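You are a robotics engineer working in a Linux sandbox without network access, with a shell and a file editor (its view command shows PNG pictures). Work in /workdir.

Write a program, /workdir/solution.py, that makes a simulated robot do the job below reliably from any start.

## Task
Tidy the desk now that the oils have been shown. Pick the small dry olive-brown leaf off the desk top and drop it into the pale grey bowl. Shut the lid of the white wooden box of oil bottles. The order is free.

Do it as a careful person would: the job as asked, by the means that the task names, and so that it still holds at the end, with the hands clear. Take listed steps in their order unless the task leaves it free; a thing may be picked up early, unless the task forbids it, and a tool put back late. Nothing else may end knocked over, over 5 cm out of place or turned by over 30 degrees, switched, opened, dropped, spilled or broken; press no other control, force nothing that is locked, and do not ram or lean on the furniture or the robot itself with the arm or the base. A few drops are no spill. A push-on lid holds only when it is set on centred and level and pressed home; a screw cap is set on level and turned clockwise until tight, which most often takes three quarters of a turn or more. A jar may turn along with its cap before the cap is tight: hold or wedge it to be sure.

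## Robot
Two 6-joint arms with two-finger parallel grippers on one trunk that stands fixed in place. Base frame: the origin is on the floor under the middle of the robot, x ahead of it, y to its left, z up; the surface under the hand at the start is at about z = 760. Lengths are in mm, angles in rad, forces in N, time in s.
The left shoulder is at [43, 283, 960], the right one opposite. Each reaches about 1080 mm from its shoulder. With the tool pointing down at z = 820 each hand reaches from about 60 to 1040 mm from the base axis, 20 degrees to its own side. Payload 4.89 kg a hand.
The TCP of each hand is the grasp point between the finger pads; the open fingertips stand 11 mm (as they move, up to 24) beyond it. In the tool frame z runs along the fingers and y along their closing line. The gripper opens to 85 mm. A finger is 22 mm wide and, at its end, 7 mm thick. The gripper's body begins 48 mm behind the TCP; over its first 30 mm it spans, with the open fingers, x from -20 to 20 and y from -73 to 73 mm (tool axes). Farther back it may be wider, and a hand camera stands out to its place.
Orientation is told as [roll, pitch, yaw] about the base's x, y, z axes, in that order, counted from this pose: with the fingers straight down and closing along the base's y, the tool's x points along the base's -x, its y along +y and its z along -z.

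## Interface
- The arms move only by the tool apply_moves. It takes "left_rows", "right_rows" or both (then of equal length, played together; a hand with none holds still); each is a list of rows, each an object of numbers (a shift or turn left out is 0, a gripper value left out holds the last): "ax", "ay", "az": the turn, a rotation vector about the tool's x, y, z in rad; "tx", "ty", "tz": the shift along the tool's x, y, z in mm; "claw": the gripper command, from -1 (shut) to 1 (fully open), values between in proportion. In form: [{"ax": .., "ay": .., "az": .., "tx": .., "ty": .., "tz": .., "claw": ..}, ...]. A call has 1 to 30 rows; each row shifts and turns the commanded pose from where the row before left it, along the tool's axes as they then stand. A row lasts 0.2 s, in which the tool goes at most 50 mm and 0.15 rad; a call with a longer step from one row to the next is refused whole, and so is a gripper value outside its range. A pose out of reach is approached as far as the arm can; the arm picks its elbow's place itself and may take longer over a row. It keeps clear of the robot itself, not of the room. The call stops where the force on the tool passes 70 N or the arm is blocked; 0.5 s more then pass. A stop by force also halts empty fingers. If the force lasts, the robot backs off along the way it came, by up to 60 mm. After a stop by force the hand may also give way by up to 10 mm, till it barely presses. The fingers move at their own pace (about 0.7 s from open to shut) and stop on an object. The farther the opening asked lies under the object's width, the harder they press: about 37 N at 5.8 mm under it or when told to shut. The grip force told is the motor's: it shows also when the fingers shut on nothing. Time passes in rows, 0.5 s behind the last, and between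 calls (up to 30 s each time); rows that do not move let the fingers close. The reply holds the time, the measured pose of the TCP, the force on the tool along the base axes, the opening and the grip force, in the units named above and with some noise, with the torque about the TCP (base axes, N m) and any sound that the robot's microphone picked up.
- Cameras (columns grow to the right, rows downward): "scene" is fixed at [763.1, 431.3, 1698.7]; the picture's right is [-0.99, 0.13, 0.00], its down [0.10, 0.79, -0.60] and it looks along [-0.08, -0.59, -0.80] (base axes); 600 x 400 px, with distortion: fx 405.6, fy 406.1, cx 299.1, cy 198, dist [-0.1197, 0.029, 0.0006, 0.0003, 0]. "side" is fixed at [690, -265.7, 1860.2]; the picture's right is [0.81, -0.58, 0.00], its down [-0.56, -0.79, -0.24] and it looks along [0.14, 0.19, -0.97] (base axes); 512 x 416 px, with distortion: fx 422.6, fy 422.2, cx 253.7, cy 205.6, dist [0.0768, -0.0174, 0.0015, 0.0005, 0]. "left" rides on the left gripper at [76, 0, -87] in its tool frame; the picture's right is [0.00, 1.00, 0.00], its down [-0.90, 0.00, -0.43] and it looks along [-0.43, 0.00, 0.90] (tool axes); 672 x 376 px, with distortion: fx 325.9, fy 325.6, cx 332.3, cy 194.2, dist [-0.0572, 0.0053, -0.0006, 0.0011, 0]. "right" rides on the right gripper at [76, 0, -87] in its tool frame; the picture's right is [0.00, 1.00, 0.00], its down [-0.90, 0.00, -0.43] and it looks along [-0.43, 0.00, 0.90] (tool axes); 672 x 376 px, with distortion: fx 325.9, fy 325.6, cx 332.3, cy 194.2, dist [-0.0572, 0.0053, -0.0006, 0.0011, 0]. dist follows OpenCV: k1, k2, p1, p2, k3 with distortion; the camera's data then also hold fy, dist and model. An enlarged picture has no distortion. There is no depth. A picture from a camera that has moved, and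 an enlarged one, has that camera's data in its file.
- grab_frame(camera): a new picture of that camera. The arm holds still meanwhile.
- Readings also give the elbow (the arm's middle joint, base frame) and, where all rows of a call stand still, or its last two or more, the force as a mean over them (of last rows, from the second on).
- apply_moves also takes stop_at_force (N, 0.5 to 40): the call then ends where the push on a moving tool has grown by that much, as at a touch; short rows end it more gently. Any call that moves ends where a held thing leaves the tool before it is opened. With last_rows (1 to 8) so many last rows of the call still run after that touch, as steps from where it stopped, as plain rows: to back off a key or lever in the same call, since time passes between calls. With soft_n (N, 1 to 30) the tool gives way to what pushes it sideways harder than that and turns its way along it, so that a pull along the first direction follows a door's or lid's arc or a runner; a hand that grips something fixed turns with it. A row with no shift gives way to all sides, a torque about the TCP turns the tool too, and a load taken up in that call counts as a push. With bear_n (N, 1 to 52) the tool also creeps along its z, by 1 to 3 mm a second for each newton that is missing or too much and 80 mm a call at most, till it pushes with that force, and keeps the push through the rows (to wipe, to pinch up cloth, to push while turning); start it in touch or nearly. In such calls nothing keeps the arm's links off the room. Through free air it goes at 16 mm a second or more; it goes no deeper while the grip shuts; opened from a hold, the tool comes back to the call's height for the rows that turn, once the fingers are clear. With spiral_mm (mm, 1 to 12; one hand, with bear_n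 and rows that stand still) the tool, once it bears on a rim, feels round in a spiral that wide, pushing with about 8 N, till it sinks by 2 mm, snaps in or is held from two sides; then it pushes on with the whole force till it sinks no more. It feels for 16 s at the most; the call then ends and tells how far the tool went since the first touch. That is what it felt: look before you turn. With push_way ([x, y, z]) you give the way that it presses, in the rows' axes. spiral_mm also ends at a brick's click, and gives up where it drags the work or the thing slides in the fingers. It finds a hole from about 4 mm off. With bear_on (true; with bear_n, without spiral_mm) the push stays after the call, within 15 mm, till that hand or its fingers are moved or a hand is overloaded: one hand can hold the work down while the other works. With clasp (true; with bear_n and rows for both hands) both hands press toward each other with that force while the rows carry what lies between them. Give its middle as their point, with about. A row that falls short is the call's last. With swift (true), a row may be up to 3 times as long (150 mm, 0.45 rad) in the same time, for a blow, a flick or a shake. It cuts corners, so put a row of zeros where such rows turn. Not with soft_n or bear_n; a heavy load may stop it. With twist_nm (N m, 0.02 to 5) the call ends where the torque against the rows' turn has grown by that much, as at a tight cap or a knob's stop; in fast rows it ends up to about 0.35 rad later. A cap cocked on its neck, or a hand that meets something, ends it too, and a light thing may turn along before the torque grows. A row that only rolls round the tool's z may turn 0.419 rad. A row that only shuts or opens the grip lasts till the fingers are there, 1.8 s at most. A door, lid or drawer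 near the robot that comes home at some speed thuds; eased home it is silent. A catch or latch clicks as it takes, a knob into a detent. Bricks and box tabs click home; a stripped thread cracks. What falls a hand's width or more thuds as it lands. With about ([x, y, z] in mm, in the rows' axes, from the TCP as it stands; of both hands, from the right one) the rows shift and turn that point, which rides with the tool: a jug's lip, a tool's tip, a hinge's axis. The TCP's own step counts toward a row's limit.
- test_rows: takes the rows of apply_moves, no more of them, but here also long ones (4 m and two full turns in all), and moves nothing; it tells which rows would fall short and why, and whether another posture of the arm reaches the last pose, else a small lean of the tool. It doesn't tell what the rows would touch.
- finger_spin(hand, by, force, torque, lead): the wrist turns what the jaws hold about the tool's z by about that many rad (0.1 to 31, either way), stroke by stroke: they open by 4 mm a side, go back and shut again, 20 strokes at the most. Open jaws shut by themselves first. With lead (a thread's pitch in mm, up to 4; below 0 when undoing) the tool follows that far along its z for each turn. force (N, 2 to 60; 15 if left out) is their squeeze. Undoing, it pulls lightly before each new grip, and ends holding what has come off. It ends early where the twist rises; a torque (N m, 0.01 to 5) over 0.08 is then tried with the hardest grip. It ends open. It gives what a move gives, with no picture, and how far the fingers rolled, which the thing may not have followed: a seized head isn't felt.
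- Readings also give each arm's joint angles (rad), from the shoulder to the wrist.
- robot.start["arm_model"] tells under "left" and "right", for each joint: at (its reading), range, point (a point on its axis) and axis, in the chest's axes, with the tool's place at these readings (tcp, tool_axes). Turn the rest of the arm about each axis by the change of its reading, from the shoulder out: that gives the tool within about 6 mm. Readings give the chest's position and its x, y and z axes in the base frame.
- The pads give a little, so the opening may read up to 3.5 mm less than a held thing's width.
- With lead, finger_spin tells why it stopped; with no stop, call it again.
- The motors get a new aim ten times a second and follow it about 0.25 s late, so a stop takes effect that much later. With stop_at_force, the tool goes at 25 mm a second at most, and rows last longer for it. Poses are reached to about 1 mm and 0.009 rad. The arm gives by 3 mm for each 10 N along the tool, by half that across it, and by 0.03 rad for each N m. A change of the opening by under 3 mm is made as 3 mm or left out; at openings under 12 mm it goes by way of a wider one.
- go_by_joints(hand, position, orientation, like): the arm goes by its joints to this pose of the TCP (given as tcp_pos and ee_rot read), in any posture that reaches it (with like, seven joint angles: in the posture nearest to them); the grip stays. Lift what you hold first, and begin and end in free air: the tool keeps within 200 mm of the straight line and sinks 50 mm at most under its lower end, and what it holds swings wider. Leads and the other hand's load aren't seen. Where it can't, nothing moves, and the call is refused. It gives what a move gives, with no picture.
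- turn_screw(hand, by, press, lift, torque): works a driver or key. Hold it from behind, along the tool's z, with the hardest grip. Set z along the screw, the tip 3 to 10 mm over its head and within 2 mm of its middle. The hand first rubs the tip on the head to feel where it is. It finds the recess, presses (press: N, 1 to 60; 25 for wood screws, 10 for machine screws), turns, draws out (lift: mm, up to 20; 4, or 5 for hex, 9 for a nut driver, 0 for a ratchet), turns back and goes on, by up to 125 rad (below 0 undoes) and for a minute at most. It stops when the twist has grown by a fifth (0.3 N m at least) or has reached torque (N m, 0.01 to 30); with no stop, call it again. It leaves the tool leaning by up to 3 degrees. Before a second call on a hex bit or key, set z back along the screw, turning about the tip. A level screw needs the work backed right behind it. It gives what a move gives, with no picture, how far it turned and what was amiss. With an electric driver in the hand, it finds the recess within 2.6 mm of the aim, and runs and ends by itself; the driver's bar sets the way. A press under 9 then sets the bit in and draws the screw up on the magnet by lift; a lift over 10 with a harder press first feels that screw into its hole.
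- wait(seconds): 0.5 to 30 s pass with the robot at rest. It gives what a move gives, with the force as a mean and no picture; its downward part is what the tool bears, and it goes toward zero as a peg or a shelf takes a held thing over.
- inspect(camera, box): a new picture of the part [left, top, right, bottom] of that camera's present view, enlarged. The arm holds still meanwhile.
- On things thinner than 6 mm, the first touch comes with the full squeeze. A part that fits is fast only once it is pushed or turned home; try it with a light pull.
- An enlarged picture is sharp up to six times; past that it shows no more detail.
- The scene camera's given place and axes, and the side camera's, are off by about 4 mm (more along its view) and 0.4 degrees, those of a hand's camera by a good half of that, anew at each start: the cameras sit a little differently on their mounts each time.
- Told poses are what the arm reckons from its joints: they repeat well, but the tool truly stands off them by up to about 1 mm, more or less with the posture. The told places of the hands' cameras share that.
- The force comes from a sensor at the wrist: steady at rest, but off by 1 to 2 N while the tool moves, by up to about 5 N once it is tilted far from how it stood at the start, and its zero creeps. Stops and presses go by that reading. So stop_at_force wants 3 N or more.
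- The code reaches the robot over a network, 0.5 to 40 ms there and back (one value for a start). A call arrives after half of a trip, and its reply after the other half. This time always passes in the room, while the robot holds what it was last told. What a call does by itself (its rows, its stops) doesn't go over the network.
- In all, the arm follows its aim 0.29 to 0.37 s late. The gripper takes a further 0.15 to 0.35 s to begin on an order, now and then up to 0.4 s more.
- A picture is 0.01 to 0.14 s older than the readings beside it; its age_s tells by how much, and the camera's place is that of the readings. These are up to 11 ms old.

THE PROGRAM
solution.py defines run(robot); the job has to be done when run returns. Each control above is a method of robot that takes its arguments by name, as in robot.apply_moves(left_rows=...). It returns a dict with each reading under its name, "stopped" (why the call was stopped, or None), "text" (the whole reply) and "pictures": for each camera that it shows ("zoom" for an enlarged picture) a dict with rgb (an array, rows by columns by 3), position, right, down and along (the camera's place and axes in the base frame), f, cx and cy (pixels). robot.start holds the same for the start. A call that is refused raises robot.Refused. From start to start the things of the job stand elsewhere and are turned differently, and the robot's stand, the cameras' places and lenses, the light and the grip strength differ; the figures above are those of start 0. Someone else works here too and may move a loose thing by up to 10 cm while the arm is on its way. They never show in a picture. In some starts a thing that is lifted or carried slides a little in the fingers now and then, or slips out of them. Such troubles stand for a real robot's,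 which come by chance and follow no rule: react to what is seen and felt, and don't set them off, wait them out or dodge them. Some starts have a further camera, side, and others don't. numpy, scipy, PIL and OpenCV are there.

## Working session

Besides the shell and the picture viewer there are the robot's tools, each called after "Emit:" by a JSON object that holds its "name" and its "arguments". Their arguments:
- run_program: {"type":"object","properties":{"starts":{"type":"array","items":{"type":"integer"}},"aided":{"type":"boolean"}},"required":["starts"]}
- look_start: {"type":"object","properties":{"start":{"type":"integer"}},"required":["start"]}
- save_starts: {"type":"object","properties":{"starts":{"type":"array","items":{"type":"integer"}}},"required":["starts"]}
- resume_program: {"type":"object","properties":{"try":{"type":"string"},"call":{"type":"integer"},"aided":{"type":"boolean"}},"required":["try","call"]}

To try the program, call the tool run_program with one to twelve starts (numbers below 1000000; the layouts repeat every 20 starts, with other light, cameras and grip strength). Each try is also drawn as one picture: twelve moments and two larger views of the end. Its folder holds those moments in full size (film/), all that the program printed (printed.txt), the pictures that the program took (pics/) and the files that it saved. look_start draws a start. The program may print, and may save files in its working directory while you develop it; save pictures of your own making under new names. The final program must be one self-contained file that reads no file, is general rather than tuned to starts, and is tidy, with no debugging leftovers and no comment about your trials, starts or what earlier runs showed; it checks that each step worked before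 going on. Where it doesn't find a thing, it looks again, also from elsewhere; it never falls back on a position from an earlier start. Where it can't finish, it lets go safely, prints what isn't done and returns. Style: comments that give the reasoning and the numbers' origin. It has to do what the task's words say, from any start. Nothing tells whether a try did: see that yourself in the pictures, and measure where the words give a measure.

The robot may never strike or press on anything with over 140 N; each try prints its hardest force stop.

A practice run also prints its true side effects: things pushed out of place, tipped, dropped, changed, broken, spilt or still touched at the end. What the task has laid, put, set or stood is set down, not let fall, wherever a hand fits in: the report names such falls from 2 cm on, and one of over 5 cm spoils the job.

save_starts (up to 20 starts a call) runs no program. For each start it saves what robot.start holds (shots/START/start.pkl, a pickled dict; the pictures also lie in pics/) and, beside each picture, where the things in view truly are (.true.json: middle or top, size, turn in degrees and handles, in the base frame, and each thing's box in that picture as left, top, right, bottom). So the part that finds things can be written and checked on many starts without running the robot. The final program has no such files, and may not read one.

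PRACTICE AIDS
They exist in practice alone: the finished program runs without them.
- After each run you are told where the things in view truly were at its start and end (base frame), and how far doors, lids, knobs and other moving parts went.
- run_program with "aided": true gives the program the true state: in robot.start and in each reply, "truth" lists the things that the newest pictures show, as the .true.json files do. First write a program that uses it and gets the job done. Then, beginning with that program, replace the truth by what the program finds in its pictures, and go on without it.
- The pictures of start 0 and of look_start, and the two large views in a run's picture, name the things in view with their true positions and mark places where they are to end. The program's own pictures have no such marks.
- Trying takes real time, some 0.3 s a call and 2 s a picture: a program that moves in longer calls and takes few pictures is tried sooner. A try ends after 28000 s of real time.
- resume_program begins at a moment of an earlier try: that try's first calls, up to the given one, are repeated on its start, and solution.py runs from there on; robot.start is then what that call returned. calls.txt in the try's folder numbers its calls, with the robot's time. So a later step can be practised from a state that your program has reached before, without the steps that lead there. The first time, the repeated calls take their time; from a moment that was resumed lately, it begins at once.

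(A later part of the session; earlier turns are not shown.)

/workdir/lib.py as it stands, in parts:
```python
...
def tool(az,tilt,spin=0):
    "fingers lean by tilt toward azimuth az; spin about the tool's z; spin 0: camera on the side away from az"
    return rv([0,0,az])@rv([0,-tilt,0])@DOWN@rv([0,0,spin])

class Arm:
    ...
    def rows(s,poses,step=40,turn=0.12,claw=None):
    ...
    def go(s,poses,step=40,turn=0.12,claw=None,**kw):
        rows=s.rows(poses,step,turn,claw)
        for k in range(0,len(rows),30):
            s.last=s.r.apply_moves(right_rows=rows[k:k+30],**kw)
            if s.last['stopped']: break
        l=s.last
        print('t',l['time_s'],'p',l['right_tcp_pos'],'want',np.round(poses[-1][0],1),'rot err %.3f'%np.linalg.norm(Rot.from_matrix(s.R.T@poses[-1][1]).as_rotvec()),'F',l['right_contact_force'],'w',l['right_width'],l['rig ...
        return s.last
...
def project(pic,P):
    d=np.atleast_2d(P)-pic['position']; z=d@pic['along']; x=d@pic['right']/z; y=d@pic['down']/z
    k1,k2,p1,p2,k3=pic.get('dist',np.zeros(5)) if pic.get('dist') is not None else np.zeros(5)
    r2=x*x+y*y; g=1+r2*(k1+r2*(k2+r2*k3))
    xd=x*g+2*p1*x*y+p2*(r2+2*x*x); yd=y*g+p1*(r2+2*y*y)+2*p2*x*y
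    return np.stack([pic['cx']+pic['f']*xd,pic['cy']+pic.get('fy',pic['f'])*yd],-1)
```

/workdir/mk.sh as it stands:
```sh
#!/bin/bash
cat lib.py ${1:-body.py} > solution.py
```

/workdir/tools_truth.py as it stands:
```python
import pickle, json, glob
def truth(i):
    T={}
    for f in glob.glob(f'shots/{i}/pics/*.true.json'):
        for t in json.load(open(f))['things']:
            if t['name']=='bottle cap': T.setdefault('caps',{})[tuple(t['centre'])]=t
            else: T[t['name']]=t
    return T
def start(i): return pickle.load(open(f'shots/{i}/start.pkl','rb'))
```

Emit:
{"name": "run_program", "arguments": {"starts": [2], "aided": true}}

```text
start 2: the program ran to its end; ended at 97 s after 73 calls; force stops 0; side effects: none; picture: runs/006_start2/film.png
truly, at the start (base frame, mm): dry leaf middle [714.0, -177.0, 762.0], turned 75.0 degrees; slop bowl middle [857.0, -231.0, 794.0], turned -82.0 degrees; oil box lid middle [815.0, 175.0, 883.0], turned to 86.1 degrees (shut 0.0, open 108.0); taro plant middle [680.0, 307.0, 957.0], turned -45.0 degrees; shaker lid middle [574.0, 223.0, 830.0], turned -35.0 degrees; fish bowl middle [700.0, 303.0, 839.0], turned -45.0 degrees; fish food shaker middle [574.0, 223.0, 797.0], turned -35.0 degrees; table lamp middle [887.0, 383.0, 1065.0], turned -45.0 degrees; bottle cap middle [774.0, 146.0, 816.0], turned 0.0 degrees; table easel middle [527.0, 721.0, 1065.0], turned -67.0 degrees; bottle cap middle [763.0, 115.0, 816.0], turned 3.0 degrees
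truly, at the end (base frame, mm): dry leaf middle [714.0, -171.0, 762.0], turned 107.0 degrees; slop bowl middle [950.0, -262.0, 794.0], turned -82.0 degrees; oil box lid middle [815.0, 175.0, 883.0], turned to 86.1 degrees (shut 0.0, open 108.0); taro plant middle [680.0, 307.0, 957.0], turned -45.0 degrees; bottle cap middle [785.0, 70.0, 816.0], turned 10.0 degrees; bottle cap middle [816.0, 59.0, 816.0], turned -17.0 degrees; oil bottle middle [785.0, 70.0, 793.0], turned 10.0 degrees; bottle cap middle [753.0, 84.0, 816.0], turned 15.0 degrees; bottle cap middle [793.0, 106.0, 816.0], turned -39.0 degrees; bottle cap middle [763.0, 115.0, 816.0], turned 3.0 degrees; bottle cap middle [826.0, 96.0, 816.0], turned -4.0 degrees; ctrl key middle [982.0, -86.0, 771.0], slid to -0.0 (shut 0.0, open 2.0); oil bottle middle [793.0, 106.0, 793.0], turned -39.0 degrees; oil box middle [794.0, 106.0, 791.0], turned -17.0 degrees; oil bottle middle [826.0, 96.0, 793.0], turned -4.0 degrees; fn key middle [1000.0, -105.0, 771.0], slid to -0.0 (shut 0.0, open 2.0)
truly, parts that move: oil box lid turns from 0 (shut) to 108 (open) degrees: 86.1 at the start, 86.1 to 86.1 on the way, 86.1 at the end; ctrl key slides from 0 (shut) to 2 (open) mm: -0 at the start, -0 to -0 on the way, -0 at the end; fn key slides from 0 (shut) to 2 (open) mm: -0 at the start, -0 to -0 on the way, -0 at the end
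t err 0.009 F [-0.4, 0.5, 0.3] w 26.7 34.8 
grip -0.2 34.0 0.1 [-0.6, 0.5, 0.4] [718.2, -172.3, 786.1]
t 73.0 p [718.3, -172.5, 826.1] want [ 718.2 -172.3  826.1] rot err 0.006 F [0.2, 0.4, -0.5] w 34.0 0.1 
--- 90 10 stay {'name': 'dry leaf', 'centre': [713.0, -171.0, 762.0], 'size': [24.0, 12.0, 3.0], 'yaw': 106.0, 'tilt': 0, 'foot_top_z': [760.0, 763.0]}
t 75.1 p [717.6, -169.3, 794.6] want [ 717.8 -169.6  794.9] rot err 0.005 F [0.0, 0.4, -0.4] w 34.0 0.0 
t 77.2 p [718.2, -169.3, 784.4] want [ 717.8 -169.6  778.9] rot err 0.005 F [-0.2, 0.6, 0.8] w 34.0 0.1 stopped in row 8 (right hand): the force on the tool changed
grip -1 24.1 34.6 [0.3, 0.8, 1.9] [718.2, -169.3, 785.1]
   shut {'name': 'dry leaf', 'centre': [713.0, -171.0, 762.0], 'size': [24.0, 12.0, 3.0], 'yaw': 106.0, 'tilt': 0, 'foot_top_z': [760.0, 763.0]}
t 80.0 p [718.2, -169.3, 834.6] want [ 718.2 -169.3  835.1] rot err 0.005 F [-0.4, 0.0, -0.7] w 24.1 34.7 
   up {'name': 'dry leaf', 'centre': [713.0, -171.0, 811.0], 'size': [24.0, 12.0, 3.0], 'yaw': 106.0, 'tilt': 0, 'foot_top_z': [809.0, 813.0]}
t 81.5 p [718.1, -169.3, 786.0] want [ 718.2 -169.3  786.4] rot err 0.008 F [-0.4, 0.6, -0.1] w 24.1 35.1 
grip -0.2 33.7 0.3 [-0.1, 0.2, 0.1] [718.2, -169.4, 785.9]
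t 83.7 p [718.0, -169.7, 825.9] want [ 718.2 -169.4  825.9] rot err 0.004 F [-0.5, 0.2, -0.4] w 33.7 0.1 
--- 0 35 stay {'name': 'dry leaf', 'centre': [713.0, -171.0, 762.0], 'size': [24.0, 12.0, 3.0], 'yaw': 107.0, 'tilt': 0, 'foot_top_z': [760.0, 763.0]}
t 87.7 p [711.8, -166.3, 795.5] want [ 711.7 -166.8  795.4] rot err 0.007 F [0.4, -0.3, 0.7] w 33.7 0.0 
t 89.9 p [712.0, -166.2, 784.7] want [ 711.7 -166.8  779.4] rot err 0.004 F [0.2, -0.7, 1.0] w 34.0 0.5 stopped in row 8 (right hand): the force on the tool changed
grip -1 11.9 34.6 [-0.1, -0.6, 2.3] [711.7, -166.1, 785.7]
   shut {'name': 'dry leaf', 'centre': [713.0, -171.0, 762.0], 'size': [24.0, 12.0, 3.0], 'yaw': 107.0, 'tilt': 0, 'foot_top_z': [760.0, 763.0]}
t 92.9 p [712.2, -167.0, 834.2] want [ 711.7 -166.1  835.7] rot err 0.008 F [0.1, -0.8, -0.6] w 11.9 34.4 
   up {'name': 'dry leaf', 'centre': [713.0, -172.0, 810.0], 'size': [24.0, 12.0, 3.0], 'yaw': 107.0, 'tilt': 1, 'foot_top_z': [808.0, 812.0]}
t 94.4 p [712.0, -166.7, 787.3] want [ 712.2 -167.   786.7] rot err 0.006 F [0.3, 0.0, 0.3] w 11.9 34.8 
grip -0.2 34.0 0.2 [0.2, -0.3, 0.4] [712.0, -166.7, 787.3]
t 96.6 p [712.5, -167.0, 827.4] want [ 712.  -166.7  827.3] rot err 0.006 F [-0.4, -0.9, -0.5] w 34.0 0.2
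```

```bash
cd /workdir; grep -E '^(---|grip -1|   up|[0-9]|t .*stopped)' runs/006_start2/printed.txt | cut -c1-170
```

```text
--- 0 0 stay {'name': 'dry leaf', 'centre': [714.0, -177.0, 762.0], 'size': [24.0, 12.0, 3.0], 'yaw': 75.0, 'tilt': 0, 'foot_top_z': [760.0, 763.0]}
t 7.3 p [714.6, -176.8, 782.9] want [ 714.  -177.   777.3] rot err 0.002 F [-0.7, 0.6, 0.4] w 33.7 0.5 stopped in row 9 (right hand): the force on the tool changed
grip -1 11.9 35.1 [-0.6, 1.0, 2.4] [714.5, -176.9, 783.8]
   up {'name': 'dry leaf', 'centre': [714.0, -177.0, 810.0], 'size': [24.0, 12.0, 3.0], 'yaw': 75.0, 'tilt': 0, 'foot_top_z': [808.0, 812.0]}
--- 0 0 bear {'name': 'dry leaf', 'centre': [714.0, -177.0, 762.0], 'size': [24.0, 12.0, 3.0], 'yaw': 75.0, 'tilt': 0, 'foot_top_z': [760.0, 763.0]}
t 17.4 p [714.3, -177.2, 782.9] want [ 714.  -177.   777.3] rot err 0.003 F [-0.2, 0.1, 0.5] w 34.0 0.1 stopped in row 8 (right hand): the force on the tool changed
11.9 [-0.5, 0.4, 2.7] [ 714.3 -177.1  784. ]
   up {'name': 'dry leaf', 'centre': [714.0, -177.0, 810.0], 'size': [24.0, 12.0, 3.0], 'yaw': 75.0, 'tilt': 0, 'foot_top_z': [809.0, 812.0]}
--- 0 12 stay {'name': 'dry leaf', 'centre': [715.0, -177.0, 762.0], 'size': [24.0, 12.0, 3.0], 'yaw': 75.0, 'tilt': 0, 'foot_top_z': [760.0, 763.0]}
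t 29.4 p [716.9, -171.0, 784.4] want [ 716.5 -171.3  779.1] rot err 0.005 F [0.0, 1.1, 0.9] w 34.0 0.0 stopped in row 8 (right hand): the force on the tool changed
grip -1 11.9 34.9 [-0.4, 0.8, 2.6] [716.8, -171.1, 785.7]
   up {'name': 'dry leaf', 'centre': [715.0, -177.0, 810.0], 'size': [24.0, 12.0, 3.0], 'yaw': 75.0, 'tilt': 0, 'foot_top_z': [808.0, 812.0]}
--- 0 25 stay {'name': 'dry leaf', 'centre': [715.0, -177.0, 762.0], 'size': [24.0, 12.0, 3.0], 'yaw': 74.0, 'tilt': 0, 'foot_top_z': [760.0, 763.0]}
t 39.8 p [715.2, -176.3, 785.3] want [ 715.  -176.9  779.8] rot err 0.007 F [-0.4, 1.0, -0.1] w 34.0 0.3 stopped in row 8 (right hand): the force on the tool changed
grip -1 11.9 34.7 [-0.4, 0.9, 1.6] [715.3, -176.3, 786.5]
   up {'name': 'dry leaf', 'centre': [715.0, -177.0, 811.0], 'size': [24.0, 12.0, 3.0], 'yaw': 74.0, 'tilt': 1, 'foot_top_z': [809.0, 813.0]}
--- 30 10 stay {'name': 'dry leaf', 'centre': [715.0, -177.0, 762.0], 'size': [24.0, 12.0, 3.0], 'yaw': 74.0, 'tilt': 0, 'foot_top_z': [760.0, 763.0]}
t 54.2 p [716.4, -182.6, 784.3] want [ 716.2 -181.8  778.9] rot err 0.008 F [-0.2, 0.2, 0.8] w 34.0 0.3 stopped in row 8 (right hand): the force on the tool changed
grip -1 12.5 35.1 [-1.0, 0.0, 3.3] [716.3, -182.4, 785.4]
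   up {'name': 'dry leaf', 'centre': [713.0, -171.0, 812.0], 'size': [24.0, 12.0, 3.0], 'yaw': 106.0, 'tilt': 3, 'foot_top_z': [810.0, 815.0]}
--- 60 10 stay {'name': 'dry leaf', 'centre': [713.0, -171.0, 762.0], 'size': [24.0, 12.0, 3.0], 'yaw': 106.0, 'tilt': 0, 'foot_top_z': [760.0, 763.0]}
t 66.3 p [718.4, -172.9, 784.2] want [ 717.8 -172.2  778.9] rot err 0.005 F [-0.6, -0.1, 1.0] w 34.0 0.0 stopped in row 8 (right hand): the force on the tool changed
grip -1 26.7 34.9 [-0.1, 0.0, 2.5] [718.3, -172.6, 785.3]
   up {'name': 'dry leaf', 'centre': [713.0, -171.0, 811.0], 'size': [24.0, 12.0, 3.0], 'yaw': 106.0, 'tilt': 0, 'foot_top_z': [809.0, 813.0]}
--- 90 10 stay {'name': 'dry leaf', 'centre': [713.0, -171.0, 762.0], 'size': [24.0, 12.0, 3.0], 'yaw': 106.0, 'tilt': 0, 'foot_top_z': [760.0, 763.0]}
t 77.2 p [718.2, -169.3, 784.4] want [ 717.8 -169.6  778.9] rot err 0.005 F [-0.2, 0.6, 0.8] w 34.0 0.1 stopped in row 8 (right hand): the force on the tool changed
grip -1 24.1 34.6 [0.3, 0.8, 1.9] [718.2, -169.3, 785.1]
   up {'name': 'dry leaf', 'centre': [713.0, -171.0, 811.0], 'size': [24.0, 12.0, 3.0], 'yaw': 106.0, 'tilt': 0, 'foot_top_z': [809.0, 813.0]}
--- 0 35 stay {'name': 'dry leaf', 'centre': [713.0, -171.0, 762.0], 'size': [24.0, 12.0, 3.0], 'yaw': 107.0, 'tilt': 0, 'foot_top_z': [760.0, 763.0]}
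t 89.9 p [712.0, -166.2, 784.7] want [ 711.7 -166.8  779.4] rot err 0.004 F [0.2, -0.7, 1.0] w 34.0 0.5 stopped in row 8 (right hand): the force on the tool changed
grip -1 11.9 34.6 [-0.1, -0.6, 2.3] [711.7, -166.1, 785.7]
   up {'name': 'dry leaf', 'centre': [713.0, -172.0, 810.0], 'size': [24.0, 12.0, 3.0], 'yaw': 107.0, 'tilt': 1, 'foot_top_z': [808.0, 812.0]}
```

View /workdir/runs/006_start2/film.png

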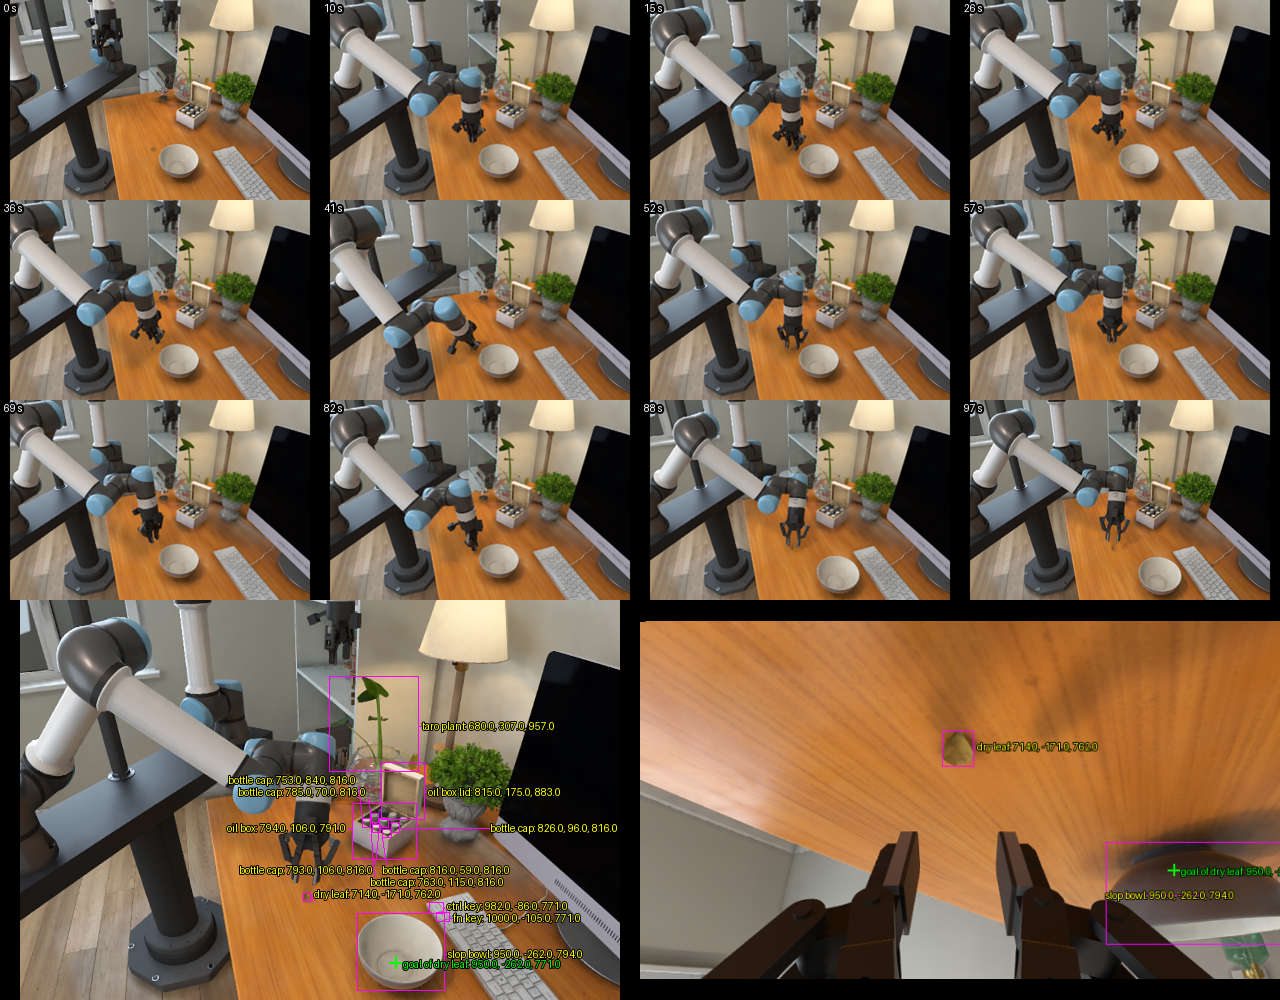

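```bash
cd /workdir; cat > body.py <<'E'
def run(robot):
    A=Arm(robot)
    # left hand as a side-on camera
    def goL(p,R):
        L=Arm(robot); L.last={'right_tcp_pos':robot.start['left_tcp_pos'],'right_ee_rot':robot.start['left_ee_rot']}
        r=robot.apply_moves(left_rows=L.rows([(p,R)])); print(r['left_tcp_pos'],r['stopped'],r['left_elbow'])
    goL((420,330,1170),tool(0,0))
    cam=robot.start['pictures']['side']; c=cam['position']; print(c)
    p=np.array([600,-200,1050.])
    az=np.arctan2(p[1]-c[1],p[0]-c[0])
    for a,claw in ((az,-0.25),(az-np.pi/2,-0.25),(az-np.pi/2,1),(az,-0.72)):
        A.go([(p,tool(a,0))],claw=claw)
        u,v=project(cam,p+[0,0,70])[0]
        robot.inspect(camera='side',box=[int(max(0,u-100)),int(max(0,v-90)),int(u+100),int(v+90)])
        robot.grab_frame(camera='right')
        np.save(f'pose{len(POS)}.npy',np.c_[A.R,A.p]); POS.append(1)
POS=[]
E
./mk.sh; python3 -c "
from tools_truth import *
for i in range(20): print(i,start(i)['pictures']['side']['position'],start(i)['pictures']['side']['along'])"
```

```text
0 [ 690.  -265.7 1860.2] [ 0.1366  0.1916 -0.9719]
1 [1479.9 -694.5 2193.3] [-0.469   0.4319 -0.7703]
2 [ 195.2 -611.2 1404.3] [ 0.5791  0.6531 -0.4879]
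3 [1223.5 -395.9 1430.9] [-0.6455  0.495  -0.5817]
4 [1592.3 -320.6 1695.7] [-0.7173  0.2698 -0.6424]
5 [1437.2  -53.  1530.9] [-0.7363 -0.0416 -0.6754]
6 [ 804.   444.8 1614.6] [-0.2069 -0.5596 -0.8025]
7 [ 660.5 -589.5 1462.2] [-0.1064  0.7897 -0.6042]
8 [ 463.4 -834.2 1756.7] [ 0.2191  0.7072 -0.6723]
9 [ 526.1 -638.7 1468.7] [ 0.3306  0.74   -0.5857]
10 [ 1174.7 -1147.8  1875.9] [-0.3321  0.7312 -0.5959]
11 [ 238.7 -868.2 1607.6] [ 0.4865  0.7065 -0.5139]
12 [ 523.4 -710.6 1891.7] [ 0.2075  0.6015 -0.7714]
13 [1245.3 -242.3 1507.6] [-0.6388  0.3292 -0.6954]
14 [1072.2 -262.7 1626.3] [-0.462   0.348  -0.8157]
15 [1614.8 -380.7 1702.2] [-0.7065  0.287  -0.6469]
16 [1421.2 -620.1 1623.5] [-0.6345  0.5149 -0.5764]
17 [1451.  -461.  1574.6] [-0.6241  0.3057 -0.7191]
18 [1499.6 -545.2 1620.5] [-0.6541  0.4826 -0.5824]
19 [1471.9 -470.9 1680.2] [-0.6811  0.4107 -0.6062]
```

Emit:
{"name": "run_program", "arguments": {"starts": [7]}}

```text
start 7: the program ran to its end; ended at 14 s after 13 calls; force stops 0; side effects: none; picture: runs/007_start7/film.png
truly, at the start (base frame, mm): dry leaf middle [676.0, 69.0, 762.0], turned 47.0 degrees; slop bowl middle [669.0, -124.0, 794.0], turned 88.0 degrees; oil box lid middle [815.0, 175.0, 883.0], turned to 86.2 degrees (shut 0.0, open 108.0); taro plant middle [680.0, 307.0, 957.0], turned -45.0 degrees; shaker lid middle [574.0, 223.0, 830.0], turned -35.0 degrees; fish bowl middle [700.0, 303.0, 839.0], turned -45.0 degrees; fish food shaker middle [574.0, 223.0, 797.0], turned -35.0 degrees; table lamp middle [887.0, 383.0, 1065.0], turned -45.0 degrees; framed flower print middle [505.0, 712.0, 1097.0], turned -67.0 degrees; bottle cap middle [774.0, 146.0, 816.0], turned 0.0 degrees; table easel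 middle [527.0, 721.0, 1065.0], turned -67.0 degrees; bottle cap middle [763.0, 115.0, 816.0], turned 3.0 degrees; bottle cap middle [806.0, 141.0, 816.0], turned 19.0 degrees; oil bottle middle [774.0, 146.0, 793.0], turned 0.0 degrees; bottle cap middle [753.0, 84.0, 816.0], turned 15.0 degrees; bottle cap middle [793.0, 106.0, 816.0], turned -39.0 degrees
truly, at the end (base frame, mm): dry leaf middle [676.0, 69.0, 762.0], turned 47.0 degrees; slop bowl middle [669.0, -124.0, 794.0], turned 88.0 degrees; oil box lid middle [815.0, 175.0, 883.0], turned to 86.2 degrees (shut 0.0, open 108.0); taro plant middle [680.0, 307.0, 957.0], turned -45.0 degrees; shaker lid middle [574.0, 223.0, 830.0], turned -35.0 degrees; framed flower print middle [505.0, 712.0, 1097.0], turned -67.0 degrees; bottle cap middle [753.0, 84.0, 816.0], turned 15.0 degrees; bottle cap middle [785.0, 70.0, 816.0], turned 10.0 degrees; bottle cap middle [816.0, 59.0, 816.0], turned -17.0 degrees; oil bottle middle [753.0, 84.0, 793.0], turned 15.0 degrees; left desk drawer middle [616.0, -32.0, 666.0], slid to 0.0 (shut 0.0, open 330.0); oil bottle middle [785.0, 70.0, 793.0], turned 10.0 degrees; fish food shaker middle [574.0, 223.0, 797.0], turned -35.0 degrees; bottle cap middle [763.0, 115.0, 816.0], turned 3.0 degrees; table easel middle [527.0, 721.0, 1065.0], turned -67.0 degrees; oil bottle middle [816.0, 59.0, 793.0], turned -17.0 degrees
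truly, parts that move: oil box lid turns from 0 (shut) to 108 (open) degrees: 86.2 at the start, 86.2 to 86.2 on the way, 86.2 at the end; left desk drawer slides from 0 (shut) to 330 (open) mm: 0 at the start, 0 to 0 on the way, 0 at the end
[419.8, 330.1, 1169.4] None [-80.9, 395.0, 1359.9]
[ 660.5 -589.5 1462.2]
t 5.5 p [600.4, -200.0, 1049.6] want [ 600. -200. 1050.] rot err 0.005 F [-0.2, 0.2, -0.6] w 32.4 0.1 
t 9.0 p [600.0, -200.0, 1049.5] want [ 600. -200. 1050.] rot err 0.004 F [-0.2, 0.4, -0.1] w 32.4 0.2 
t 10.7 p [599.8, -200.0, 1050.5] want [ 600. -200. 1050.] rot err 0.004 F [-0.7, 0.0, 0.1] w 85.1 0.0 
t 14.2 p [600.0, -200.0, 1050.7] want [ 600. -200. 1050.] rot err 0.006 F [-0.5, 0.4, 0.1] w 11.5 0.0
```

```bash
cd /workdir; ls runs/007_start7 runs/007_start7/pics; cat > pio.py <<'E'
import json,cv2,numpy as np
def load(f):
    f=f[:-4]; d=json.load(open(f+'.json')); d={k:(np.array(v) if isinstance(v,list) else v) for k,v in d.items()}
    d['rgb']=cv2.imread(f+'.png')[:,:,::-1].copy(); return d
E
cat > ov.py <<'E'
from lib import *; from pio import *; import glob,itertools
def boxes(w):
    h=w/2
    B=[(-11,11,h-1,h+8,-15,24),(-14,14,h,h+16,-30,8),(-20,20,0,h+34,-50,-22),(-20,20,0,max(62,h+34),-85,-48),(-40,40,-40,40,-170,-78),(58,106,-24,24,-122,-72),(-72,-36,-30,30,-150,-92)]
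    return B+[(a,b,-d,-c,e,f) for a,b,c,d,e,f in B[:4]]
ims=[]
for k,(f,w) in enumerate(zip(sorted(glob.glob('runs/007_start7/pics/*zoom.png')),(32,32,85,12))):
    pic=load(f); M=np.load(glob.glob(f'runs/007_start7/**/pose{k}.npy',recursive=True)[0]); im=pic['rgb'][:,:,::-1].copy()
    im=(255*(im/255.)**0.6).astype(np.uint8); im=cv2.resize(im,None,fx=1.8,fy=1.8)
    for b in boxes(w):
        P=np.array(list(itertools.product(b[0:2],b[2:4],b[4:6])))@M[:,:3].T+M[:,3]
        q=project(pic,P)*1.8; cv2.polylines(im,[cv2.convexHull(q.astype(np.int32))],True,(0,255,0),1)
    ims.append(im[:,150:-150])
cv2.imwrite('v/m.png',np.vstack([np.hstack(ims[:2]),np.hstack(ims[2:])]))
E
python3 ov.py
```

```text
runs/007_start7:
calls.txt
film
film.png
pics
pose0.npy
pose1.npy
pose2.npy
pose3.npy
printed.txt
solution.py

runs/007_start7/pics:
000_left.json
000_left.png
000_right.json
000_right.png
000_scene.json
000_scene.png
000_side.json
000_side.png
004_zoom.json
004_zoom.png
005_right.json
005_right.png
007_zoom.json
007_zoom.png
008_right.json
008_right.png
011_zoom.json
011_zoom.png
012_right.json
012_right.png
014_zoom.json
014_zoom.png
015_right.json
015_right.png
```

View /workdir/v/m.png

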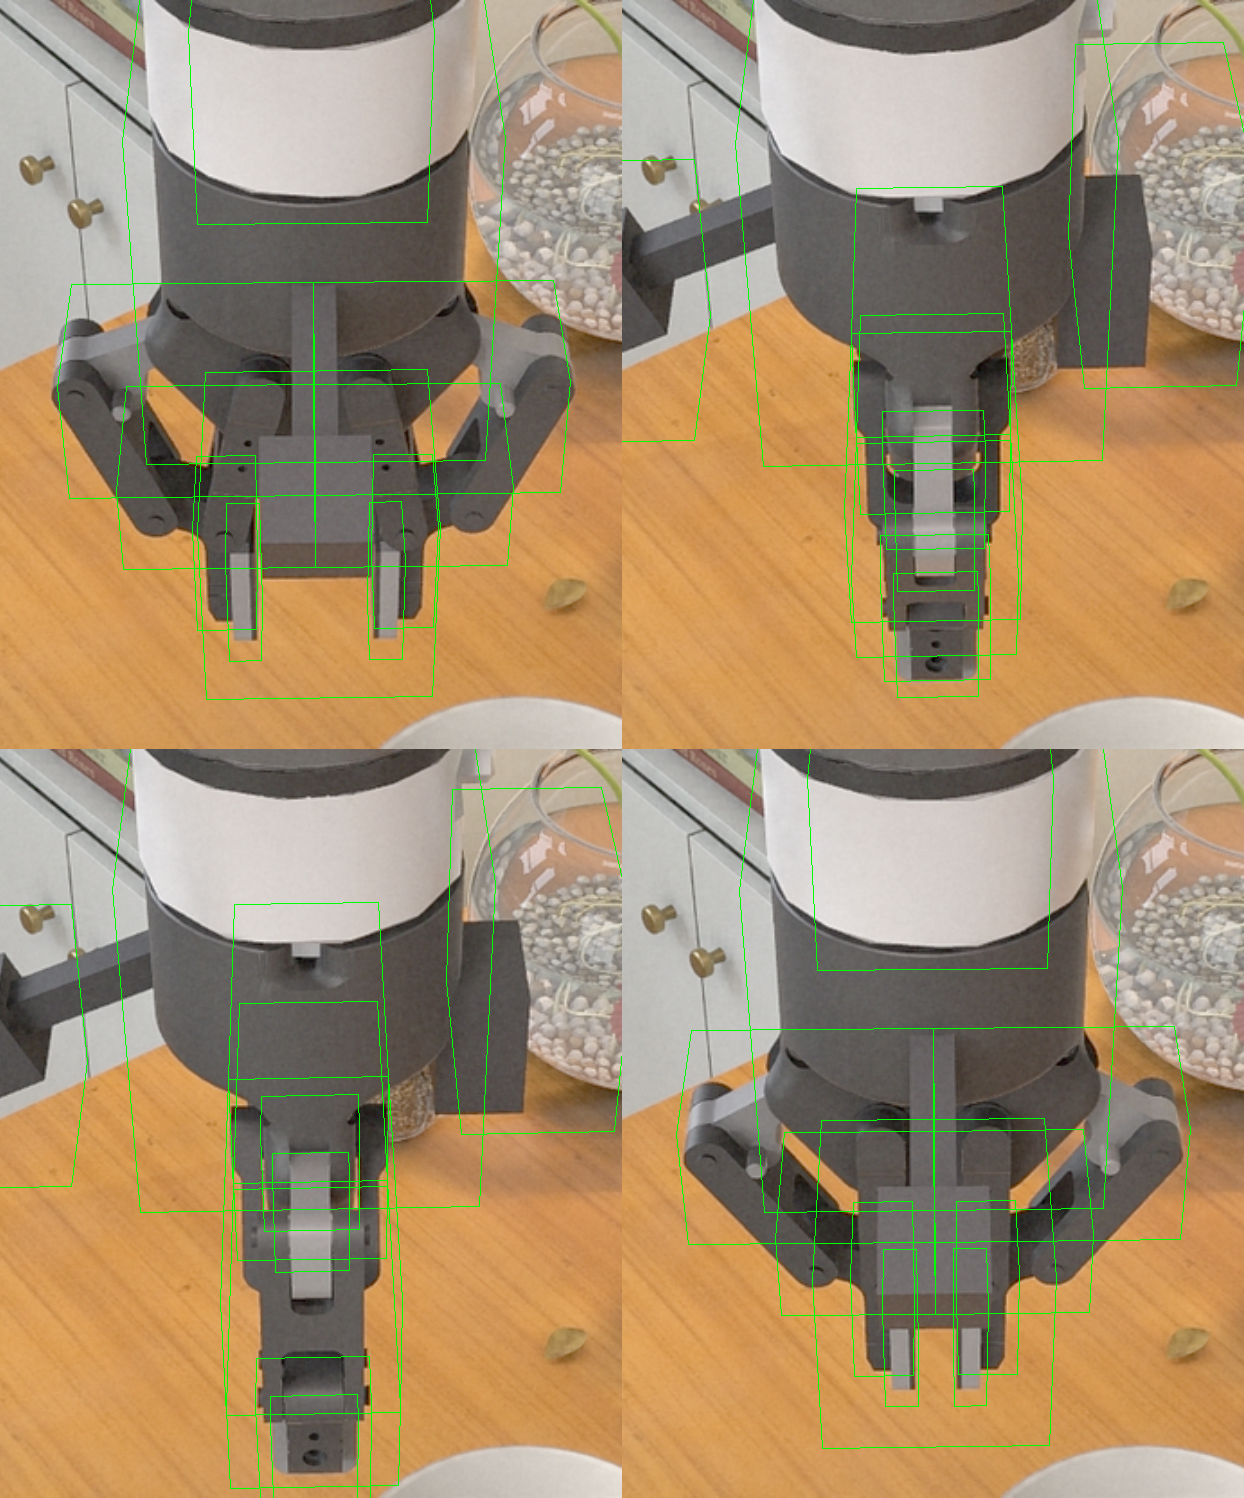

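```bash
mkdir -p /workdir/src; cd /workdir/src; cat > a_head.py <<'E'
"""Shut the box of oil bottles, then put the dry leaf into the grey bowl.

The right hand does both jobs: the left would have to reach through the taro plant.
Things are found in the hand camera's pictures by fitting their known shapes, and are
looked at again just before each step, since someone may have moved them.
Lengths are in mm, angles in rad, forces in N, all in the base frame unless noted.
"""
import itertools
from collections import namedtuple

import cv2
import numpy as np
from scipy import ndimage
from scipy.spatial.transform import Rotation

deg = np.radians
UP = np.array([0.0, 0.0, 1.0])

# Sizes of the things. Only their shapes are known beforehand, never their places.
DESK_Z = 760.0                                # the desk top, from the robot's description
LEAF_LENGTH, LEAF_WIDTH, LEAF_THICK = 24.0, 12.0, 3.0
BOWL_RADIUS, BOWL_FOOT, BOWL_HEIGHT = 75.0, 35.0, 68.0
BOWL_FLOOR = 10.0                             # its inner floor, above the desk
BOX_WIDTH, BOX_DEPTH, BOX_HEIGHT = 112.0, 120.0, 62.0   # the width runs along the hinge
BOX_WALL, LID_THICK = 6.0, 24.0
RIM_Z = DESK_Z + BOWL_HEIGHT
HINGE_Z = DESK_Z + BOX_HEIGHT
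SHUT_Z = HINGE_Z + LID_THICK

# The hand, in tool axes, from the robot's description.
TIP = 24.0                                    # nearly shut fingertips, beyond the TCP
FINGER_HALF = 11.0
FULL_OPENING = 85.0
CAMERA_AT = np.array([76.0, 0.0, -87.0])
CAMERA_SLANT = np.arcsin(0.43)                # its view leans this much toward the fingers

# heading: the way the hand faces (its camera trails behind); lean: how far the fingers
# point that way from straight down. The closing line stays level in every such pose.
Pose = namedtuple("Pose", "tcp heading lean")
Leaf = namedtuple("Leaf", "centre yaw")       # yaw: the direction of its length
Box = namedtuple("Box", "centre yaw lid")     # yaw: along the hinge; lid: 0 when shut


class GiveUp(Exception):
    """A step can't be finished."""


# ---------------------------------------------------------------------------- geometry

def turn(rotation_vector):
    return Rotation.from_rotvec(rotation_vector).as_matrix()


def level(angle):
    """The level unit vector of a compass direction."""
    return np.array([np.cos(angle), np.sin(angle), 0.0])


def at_height(point, z):
    return np.array([point[0], point[1], z], float)


def apart(a, b):
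    """The distance between two points, seen from above."""
    return float(np.hypot(a[0] - b[0], a[1] - b[1]))


def wrap(angle):
    return (angle + np.pi) % (2 * np.pi) - np.pi


FINGERS_DOWN = np.diag([-1.0, 1.0, -1.0])


def tool_axes(heading, lean):
    """The tool's x, y and z as columns."""
    return turn([0, 0, heading]) @ turn([0, -lean, 0]) @ FINGERS_DOWN


def tip_pose(point, heading, lean):
    """The pose whose lowest fingertip edge is at this point.

    Upright, that is the middle of the tip's face; from about 12 degrees of lean on, the
    far side of the face has risen above a leaf, and only the near edge counts.
    """
    edge = FINGER_HALF * np.clip(lean / deg(12), -1, 1)
    tcp = point - tool_axes(heading, lean) @ [edge, 0, TIP]
    tcp[2] = point[2] + TIP * np.cos(lean) + FINGER_HALF * abs(np.sin(lean))
    return Pose(tcp, heading, lean)


def hand_blocks(opening):
    """The hand as blocks (x, y and z ranges in tool axes), a little oversize.

    Pads, fingers and body are from the description, the rest from side-on pictures.
    """
    half = opening / 2
    one_side = [((-11, 11), (half - 1, half + 8), (-15, TIP)),             # pad
                ((-14, 14), (half, half + 15), (-30, 13)),                 # finger
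                ((-18, 18), (0, half + 34), (-50, -22)),                   # links
                ((-20, 20), (0, max(66, half + 34)), (-95, -48))]          # knuckles
    other_side = [(x, (-y[1], -y[0]), z) for x, y, z in one_side]
    return one_side + other_side + [((-40, 40), (-40, 40), (-170, -90)),   # body
                                    ((60, 104), (-16, 16), (-120, -76)),   # camera
                                    ((-58, -36), (-22, 22), (-140, -88))]  # counterpart


def hand_points(pose, opening):
    """Points all over the hand at this pose, at most 12 mm apart."""
    points = [point for block in hand_blocks(opening) for point in itertools.product(
        *[np.linspace(low, high, int((high - low) / 12) + 2) for low, high in block])]
    return pose.tcp + np.array(points) @ tool_axes(pose.heading, pose.lean).T


def lowest(pose, opening):
    return hand_points(pose, opening)[:, 2].min()


def raised(pose, floor, opening):
    """The same pose, lifted as far as needed to keep the whole hand above the floor."""
    return pose._replace(tcp=pose.tcp + UP * max(0.0, floor - lowest(pose, opening)))


def box_frames(box):
    """Origin (the hinge's middle) and axes of the body and of the lid, as columns.

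    Both run along the hinge, toward the front edge and out through the top.
    """
    along, front = level(box.yaw), level(box.yaw - np.pi / 2)
    hinge = at_height(box.centre, HINGE_Z) - front * BOX_DEPTH / 2
    cos, sin = np.cos(box.lid), np.sin(box.lid)
    return (hinge, np.column_stack([along, front, UP]),
            np.column_stack([along, cos * front + sin * UP, cos * UP - sin * front]))


BODY_BOUNDS = np.array([[-BOX_WIDTH / 2, 0, -BOX_HEIGHT], [BOX_WIDTH / 2, BOX_DEPTH, 0]])
LID_BOUNDS = np.array([[-BOX_WIDTH / 2, 0, 0], [BOX_WIDTH / 2, BOX_DEPTH, LID_THICK]])


def gap_to_box(points, box):
    hinge, body, lid = box_frames(box)
    gaps = []
    for axes, (low, high) in ((body, BODY_BOUNDS), (lid, LID_BOUNDS)):
        local = (points - hinge) @ axes
        gaps.append(np.linalg.norm(local - np.clip(local, low, high), axis=1))
    return np.minimum(*gaps)


def gap_to_bowl(points, bowl):
    """Distance to the bowl's shell, from inside or outside.

    The wall's profile is taken as the lower part of a parabola from foot to rim.
    """
    share = np.linspace(0, 1, 20)
    wall = np.column_stack([BOWL_FOOT + (BOWL_RADIUS - BOWL_FOOT) * share,
                            DESK_Z + BOWL_FLOOR + (BOWL_HEIGHT - BOWL_FLOOR) * share ** 2])
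    floor = np.column_stack([BOWL_FOOT * share, np.full(20, DESK_Z + BOWL_FLOOR)])
    section = np.column_stack([np.linalg.norm(points[:, :2] - bowl[:2], axis=1), points[:, 2]])
    return np.linalg.norm(section[:, None] - np.vstack([wall, floor]), axis=2).min(axis=1)

E
cat > c_arm.py <<'E'

# ----------------------------------------------------------------------------- the arm

class Reach:
    """The right arm's kinematics, from the model that the robot tells at the start."""

    MIN_BEND = 0.35     # at the elbow: leaves about 12 mm of reach for the model's 6 mm error

    def __init__(self, start):
        model = start["arm_model"]["right"]
        chest = np.array(start["chest position"], float)
        real = [i for i, axis in enumerate(model["axis"]) if np.any(axis)]
        self.home = np.array(model["at"])[real]
        self.limits = np.array(model["range"])[real]
        self.points = np.array(model["point"])[real] + chest
        self.axes = np.array(model["axis"])[real]
        self.tcp = np.array(model["tcp"]) + chest
        self.tool = np.array(model["tool_axes"]).T

    def bearing(self, point):
        """The direction in which a point lies from the arm's base."""
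        return np.arctan2(point[1] - self.points[0, 1], point[0] - self.points[0, 0])

    def _forward(self, joints):
        rotation, shift, points, axes = np.eye(3), np.zeros(3), [], []
        steps = turn(self.axes * (joints - self.home)[:, None])
        for point, axis, step in zip(self.points, self.axes, steps):
            points.append(rotation @ point + shift)
            axes.append(rotation @ axis)
            shift = shift + rotation @ (point - step @ point)
            rotation = rotation @ step
        return rotation @ self.tcp + shift, rotation @ self.tool, np.array(points), np.array(axes)

    def wrist(self, pose):
        """The places of the three wrist joints at this pose, or None if it is out of reach."""
        lever = 300.0   # weighs turns against shifts: about the hand's length
        goal = tool_axes(pose.heading, pose.lean)
        joints = self.home.copy()
        for _ in range(40):
            tcp, tool, points, axes = self._forward(joints)
            error = np.r_[pose.tcp - tcp, lever * Rotation.from_matrix(goal @ tool.T).as_rotvec()]
            if np.linalg.norm(error) < 1:
                return points[3:] if joints[2] >= self.MIN_BEND else None
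            jacobian = np.vstack([np.cross(axes, tcp - points).T, lever * axes.T])
            step = jacobian.T @ np.linalg.solve(jacobian @ jacobian.T + 100 * np.eye(6), error)
            joints = np.clip(joints + step * min(1, 0.3 / np.abs(step).max()), *self.limits.T)
        return None

    def allows(self, *poses):
        return all(self.wrist(pose) is not None for pose in poses)


class Hand:
    """Moves one hand through poses and keeps its latest readings."""

    def __init__(self, robot, side):
        self.robot, self.side, self.readings = robot, side, robot.start

    @property
    def opening(self):
        return self.readings[f"{self.side}_width"]

    @property
    def axes(self):
        return Rotation.from_euler("xyz", self.readings[f"{self.side}_ee_rot"]).as_matrix() @ FINGERS_DOWN

    @property
    def pose(self):
        _, closing, fingers = self.axes.T
        heading = np.arctan2(-closing[0], closing[1])
        return Pose(np.array(self.readings[f"{self.side}_tcp_pos"], float), heading,
                    np.arctan2(fingers @ level(heading), -fingers[2]))

    def _play(self, rows, **options):
        self.readings = self.robot.apply_moves(**{f"{self.side}_rows": rows}, **options)
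        return self.readings["stopped"]

    def move(self, *poses, step=35.0, touch=None):
        """Go through the poses, step mm a row. Returns why it stopped early, or None.

        With touch (N) the move is slow and ends where the hand meets that much force.
        Heading and lean change evenly, so the wrist never turns through its end stop.
        """
        here, axes, rows = self.pose, self.axes, []
        for goal in poses:
            shift = goal.tcp - here.tcp
            swing = np.array([goal.heading - here.heading, goal.lean - here.lean])
            # 0.12 rad a row stays under the limit of 0.15 with the readings' error added.
            count = int(max(np.linalg.norm(shift) / step, np.linalg.norm(swing) / 0.12)) + 1
            for done in np.arange(1, count + 1) / count:
                after = tool_axes(*([here.heading, here.lean] + done * swing))
                values = np.r_[axes.T @ shift / count, Rotation.from_matrix(axes.T @ after).as_rotvec()]
                rows.append(dict(zip(("tx", "ty", "tz", "ax", "ay", "az"), map(float, values))))
                axes = after
            here = goal
        options = {"stop_at_force": touch} if touch else {}
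        for first in range(0, len(rows), 30):
            stopped = self._play(rows[first:first + 30], **options)
            if stopped:
                return stopped
        return None

    def travel(self, goal, floor, step=35.0):
        """Go to a pose by way of up, across and down, with the hand above the floor."""
        return self.move(raised(self.pose, floor, self.opening),
                         raised(goal, floor, self.opening), goal, step=step)

    def open_to(self, opening):
        """Set the fingers' opening; 0 grips."""
        if opening == 0 or abs(opening - self.opening) > 3:     # smaller changes aren't made
            self._play([{"claw": 2 * opening / FULL_OPENING - 1}])

E
cat > d_collect.py <<'E'

import json
def view_pose(reach, target, distance, heading, floor, opening, high=deg(8)):
    for lean in deg(np.arange(0, 61, 5)):
        slant = lean + CAMERA_SLANT - high
        camera = target - distance * (np.sin(slant) * level(heading) - np.cos(slant) * UP)
        pose = raised(Pose(camera - tool_axes(heading, lean) @ CAMERA_AT, heading, lean), floor, opening)
        if reach.allows(pose):
            return pose

def run(robot):
    R=Reach(robot.start); H=Hand(robot,'right'); L=Hand(robot,'left'); log=[]
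    T={t['name']:t for t in robot.start['truth']}
    def upd(r):
        for t in r.get('truth',[]): T[t['name']]=t
    def snap(tag):
        r=robot.grab_frame(camera='right'); upd(r)
        log.append(dict(tag=tag,width=H.opening,tcp=list(H.pose.tcp),heading=H.pose.heading,lean=H.pose.lean,**{k:T.get(k) for k in('dry leaf','slop bowl','oil box lid')}))
        json.dump(log,open('log.json','w'))
    def mv(s): 
        upd(H.readings)
        if s: print('stop',s[:70],H.pose)
    L.move(Pose(np.array([420,330,1170.]),0,0))
    H.open_to(0)
    for tg,dh in(((780,-100),0),((850,-380),0),((880,0),0.4)):
        tg=at_height(tg,DESK_Z); p=view_pose(R,tg,520,R.bearing(tg)+dh,1000,0,deg(0)); print(p)
        mv(H.travel(p,1000)); snap('survey')
    lid=T['oil box lid']; yaw=np.arctan2(-lid['axis'][1],-lid['axis'][0])
    box=Box(np.array(lid['pivot'])+60*level(yaw-np.pi/2),yaw,deg(lid['now']))
    tg=at_height(box.centre,850); pv=view_pose(R,tg,330,R.bearing(tg)+0.3,980,0); print('box view',pv)
    mv(H.travel(pv,980)); snap('box')
    def tip(th,s,t,lean,hd):
        hinge,_,ax=box_frames(box._replace(lid=th))
        return Pose(hinge+ax@[-15,s,t]-TIP*tool_axes(hd,lean)[:,2],hd,lean)
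    hd=R.bearing(box.centre)
    for lean in deg(np.arange(30,66,5)):
        behind=tip(box.lid,103,62,lean,hd); above=raised(behind,970,0)
        if R.allows(behind,above): break
    print('lean',np.degrees(lean),'gap',gap_to_box(hand_points(behind,0),box).min())
    mv(H.travel(above,970)); mv(H.move(behind,touch=5,step=10))
    arc=[tip(th,103,38,lean,hd) for th in np.linspace(box.lid,0,9)]
    mv(H.move(*arc,tip(0,103,22,lean,hd),touch=5,step=10)); print('low',lowest(H.pose,0),H.pose.tcp[2]-TIP*np.cos(lean)-11*np.sin(lean),H.readings['text'][-250:])
    mv(H.travel(pv,900)); snap('shut')
    for k in range(3):
        c=np.array(T['dry leaf']['centre']); p=view_pose(R,c,240,R.bearing(c),875,0); print('leaf view',p)
        mv(H.travel(p,875)); snap('leaf')
        c=np.array(T['dry leaf']['centre']); ly=deg(T['dry leaf']['yaw'])
        C=[]
        for q in range(4):
            hd=wrap(ly+q*np.pi/2)
            if abs(wrap(hd-R.bearing(c)))>deg(110): continue
            for lean in deg(np.arange(0,41,5)): C.append((np.degrees(lean)+25*(q%2)+0.05*abs(np.degrees(wrap(hd-R.bearing(c)))),hd,lean,46 if q%2 else 34))
        for _,hd,lean,op in sorted(C):
            g=tip_pose(at_height(c,DESK_Z),hd,lean); P=hand_points(g,op)
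            gb,gx=gap_to_bowl(P,np.array(T['slop bowl']['centre'])).min(),gap_to_box(P,box._replace(lid=0)).min()
            if min(gb,gx)>10 and R.allows(g,raised(g,875,op)): break
        print('grip',np.degrees([hd,lean]),op,gb,gx)
        H.open_to(op); mv(H.travel(raised(g,870,op),870)); snap('hover')
        mv(H.move(raised(g,DESK_Z+15,op),touch=5,step=10)); snap('low')
        mv(H.move(g._replace(tcp=g.tcp-6*UP),touch=3,step=2)); H.open_to(0); print('width',H.opening)
        mv(H.move(raised(H.pose,865,12),step=15)); print('width',H.opening)
        if H.opening>5: break
    for k in range(3):
        b=at_height(T['slop bowl']['centre'],RIM_Z); p=view_pose(R,b,200,R.bearing(b),865,12,deg(5)); print('bowl view',p)
        mv(H.travel(p,865,step=25)); snap('bowl')
        if apart(b,T['slop bowl']['centre'])<5: break
    for lean in deg(np.arange(0,61,5)):
        d=tip_pose(at_height(b,DESK_Z+25),R.bearing(b),lean)
        if R.allows(d,raised(d,845,12)): break
    print('drop lean',np.degrees(lean),gap_to_bowl(hand_points(d,40),b).min())
    mv(H.travel(raised(d,845,12),845)); snap('over')
    mv(H.move(d,touch=4,step=10)); snap('in')
    H.open_to(H.opening+14); print(H.readings['text'][-120:])
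    mv(H.travel(view_pose(R,at_height(b,DESK_Z),280,R.bearing(b),880,30),880)); snap('done')
E
cat a_head.py c_arm.py d_collect.py > ../solution.py
```

```text
(no output)
```

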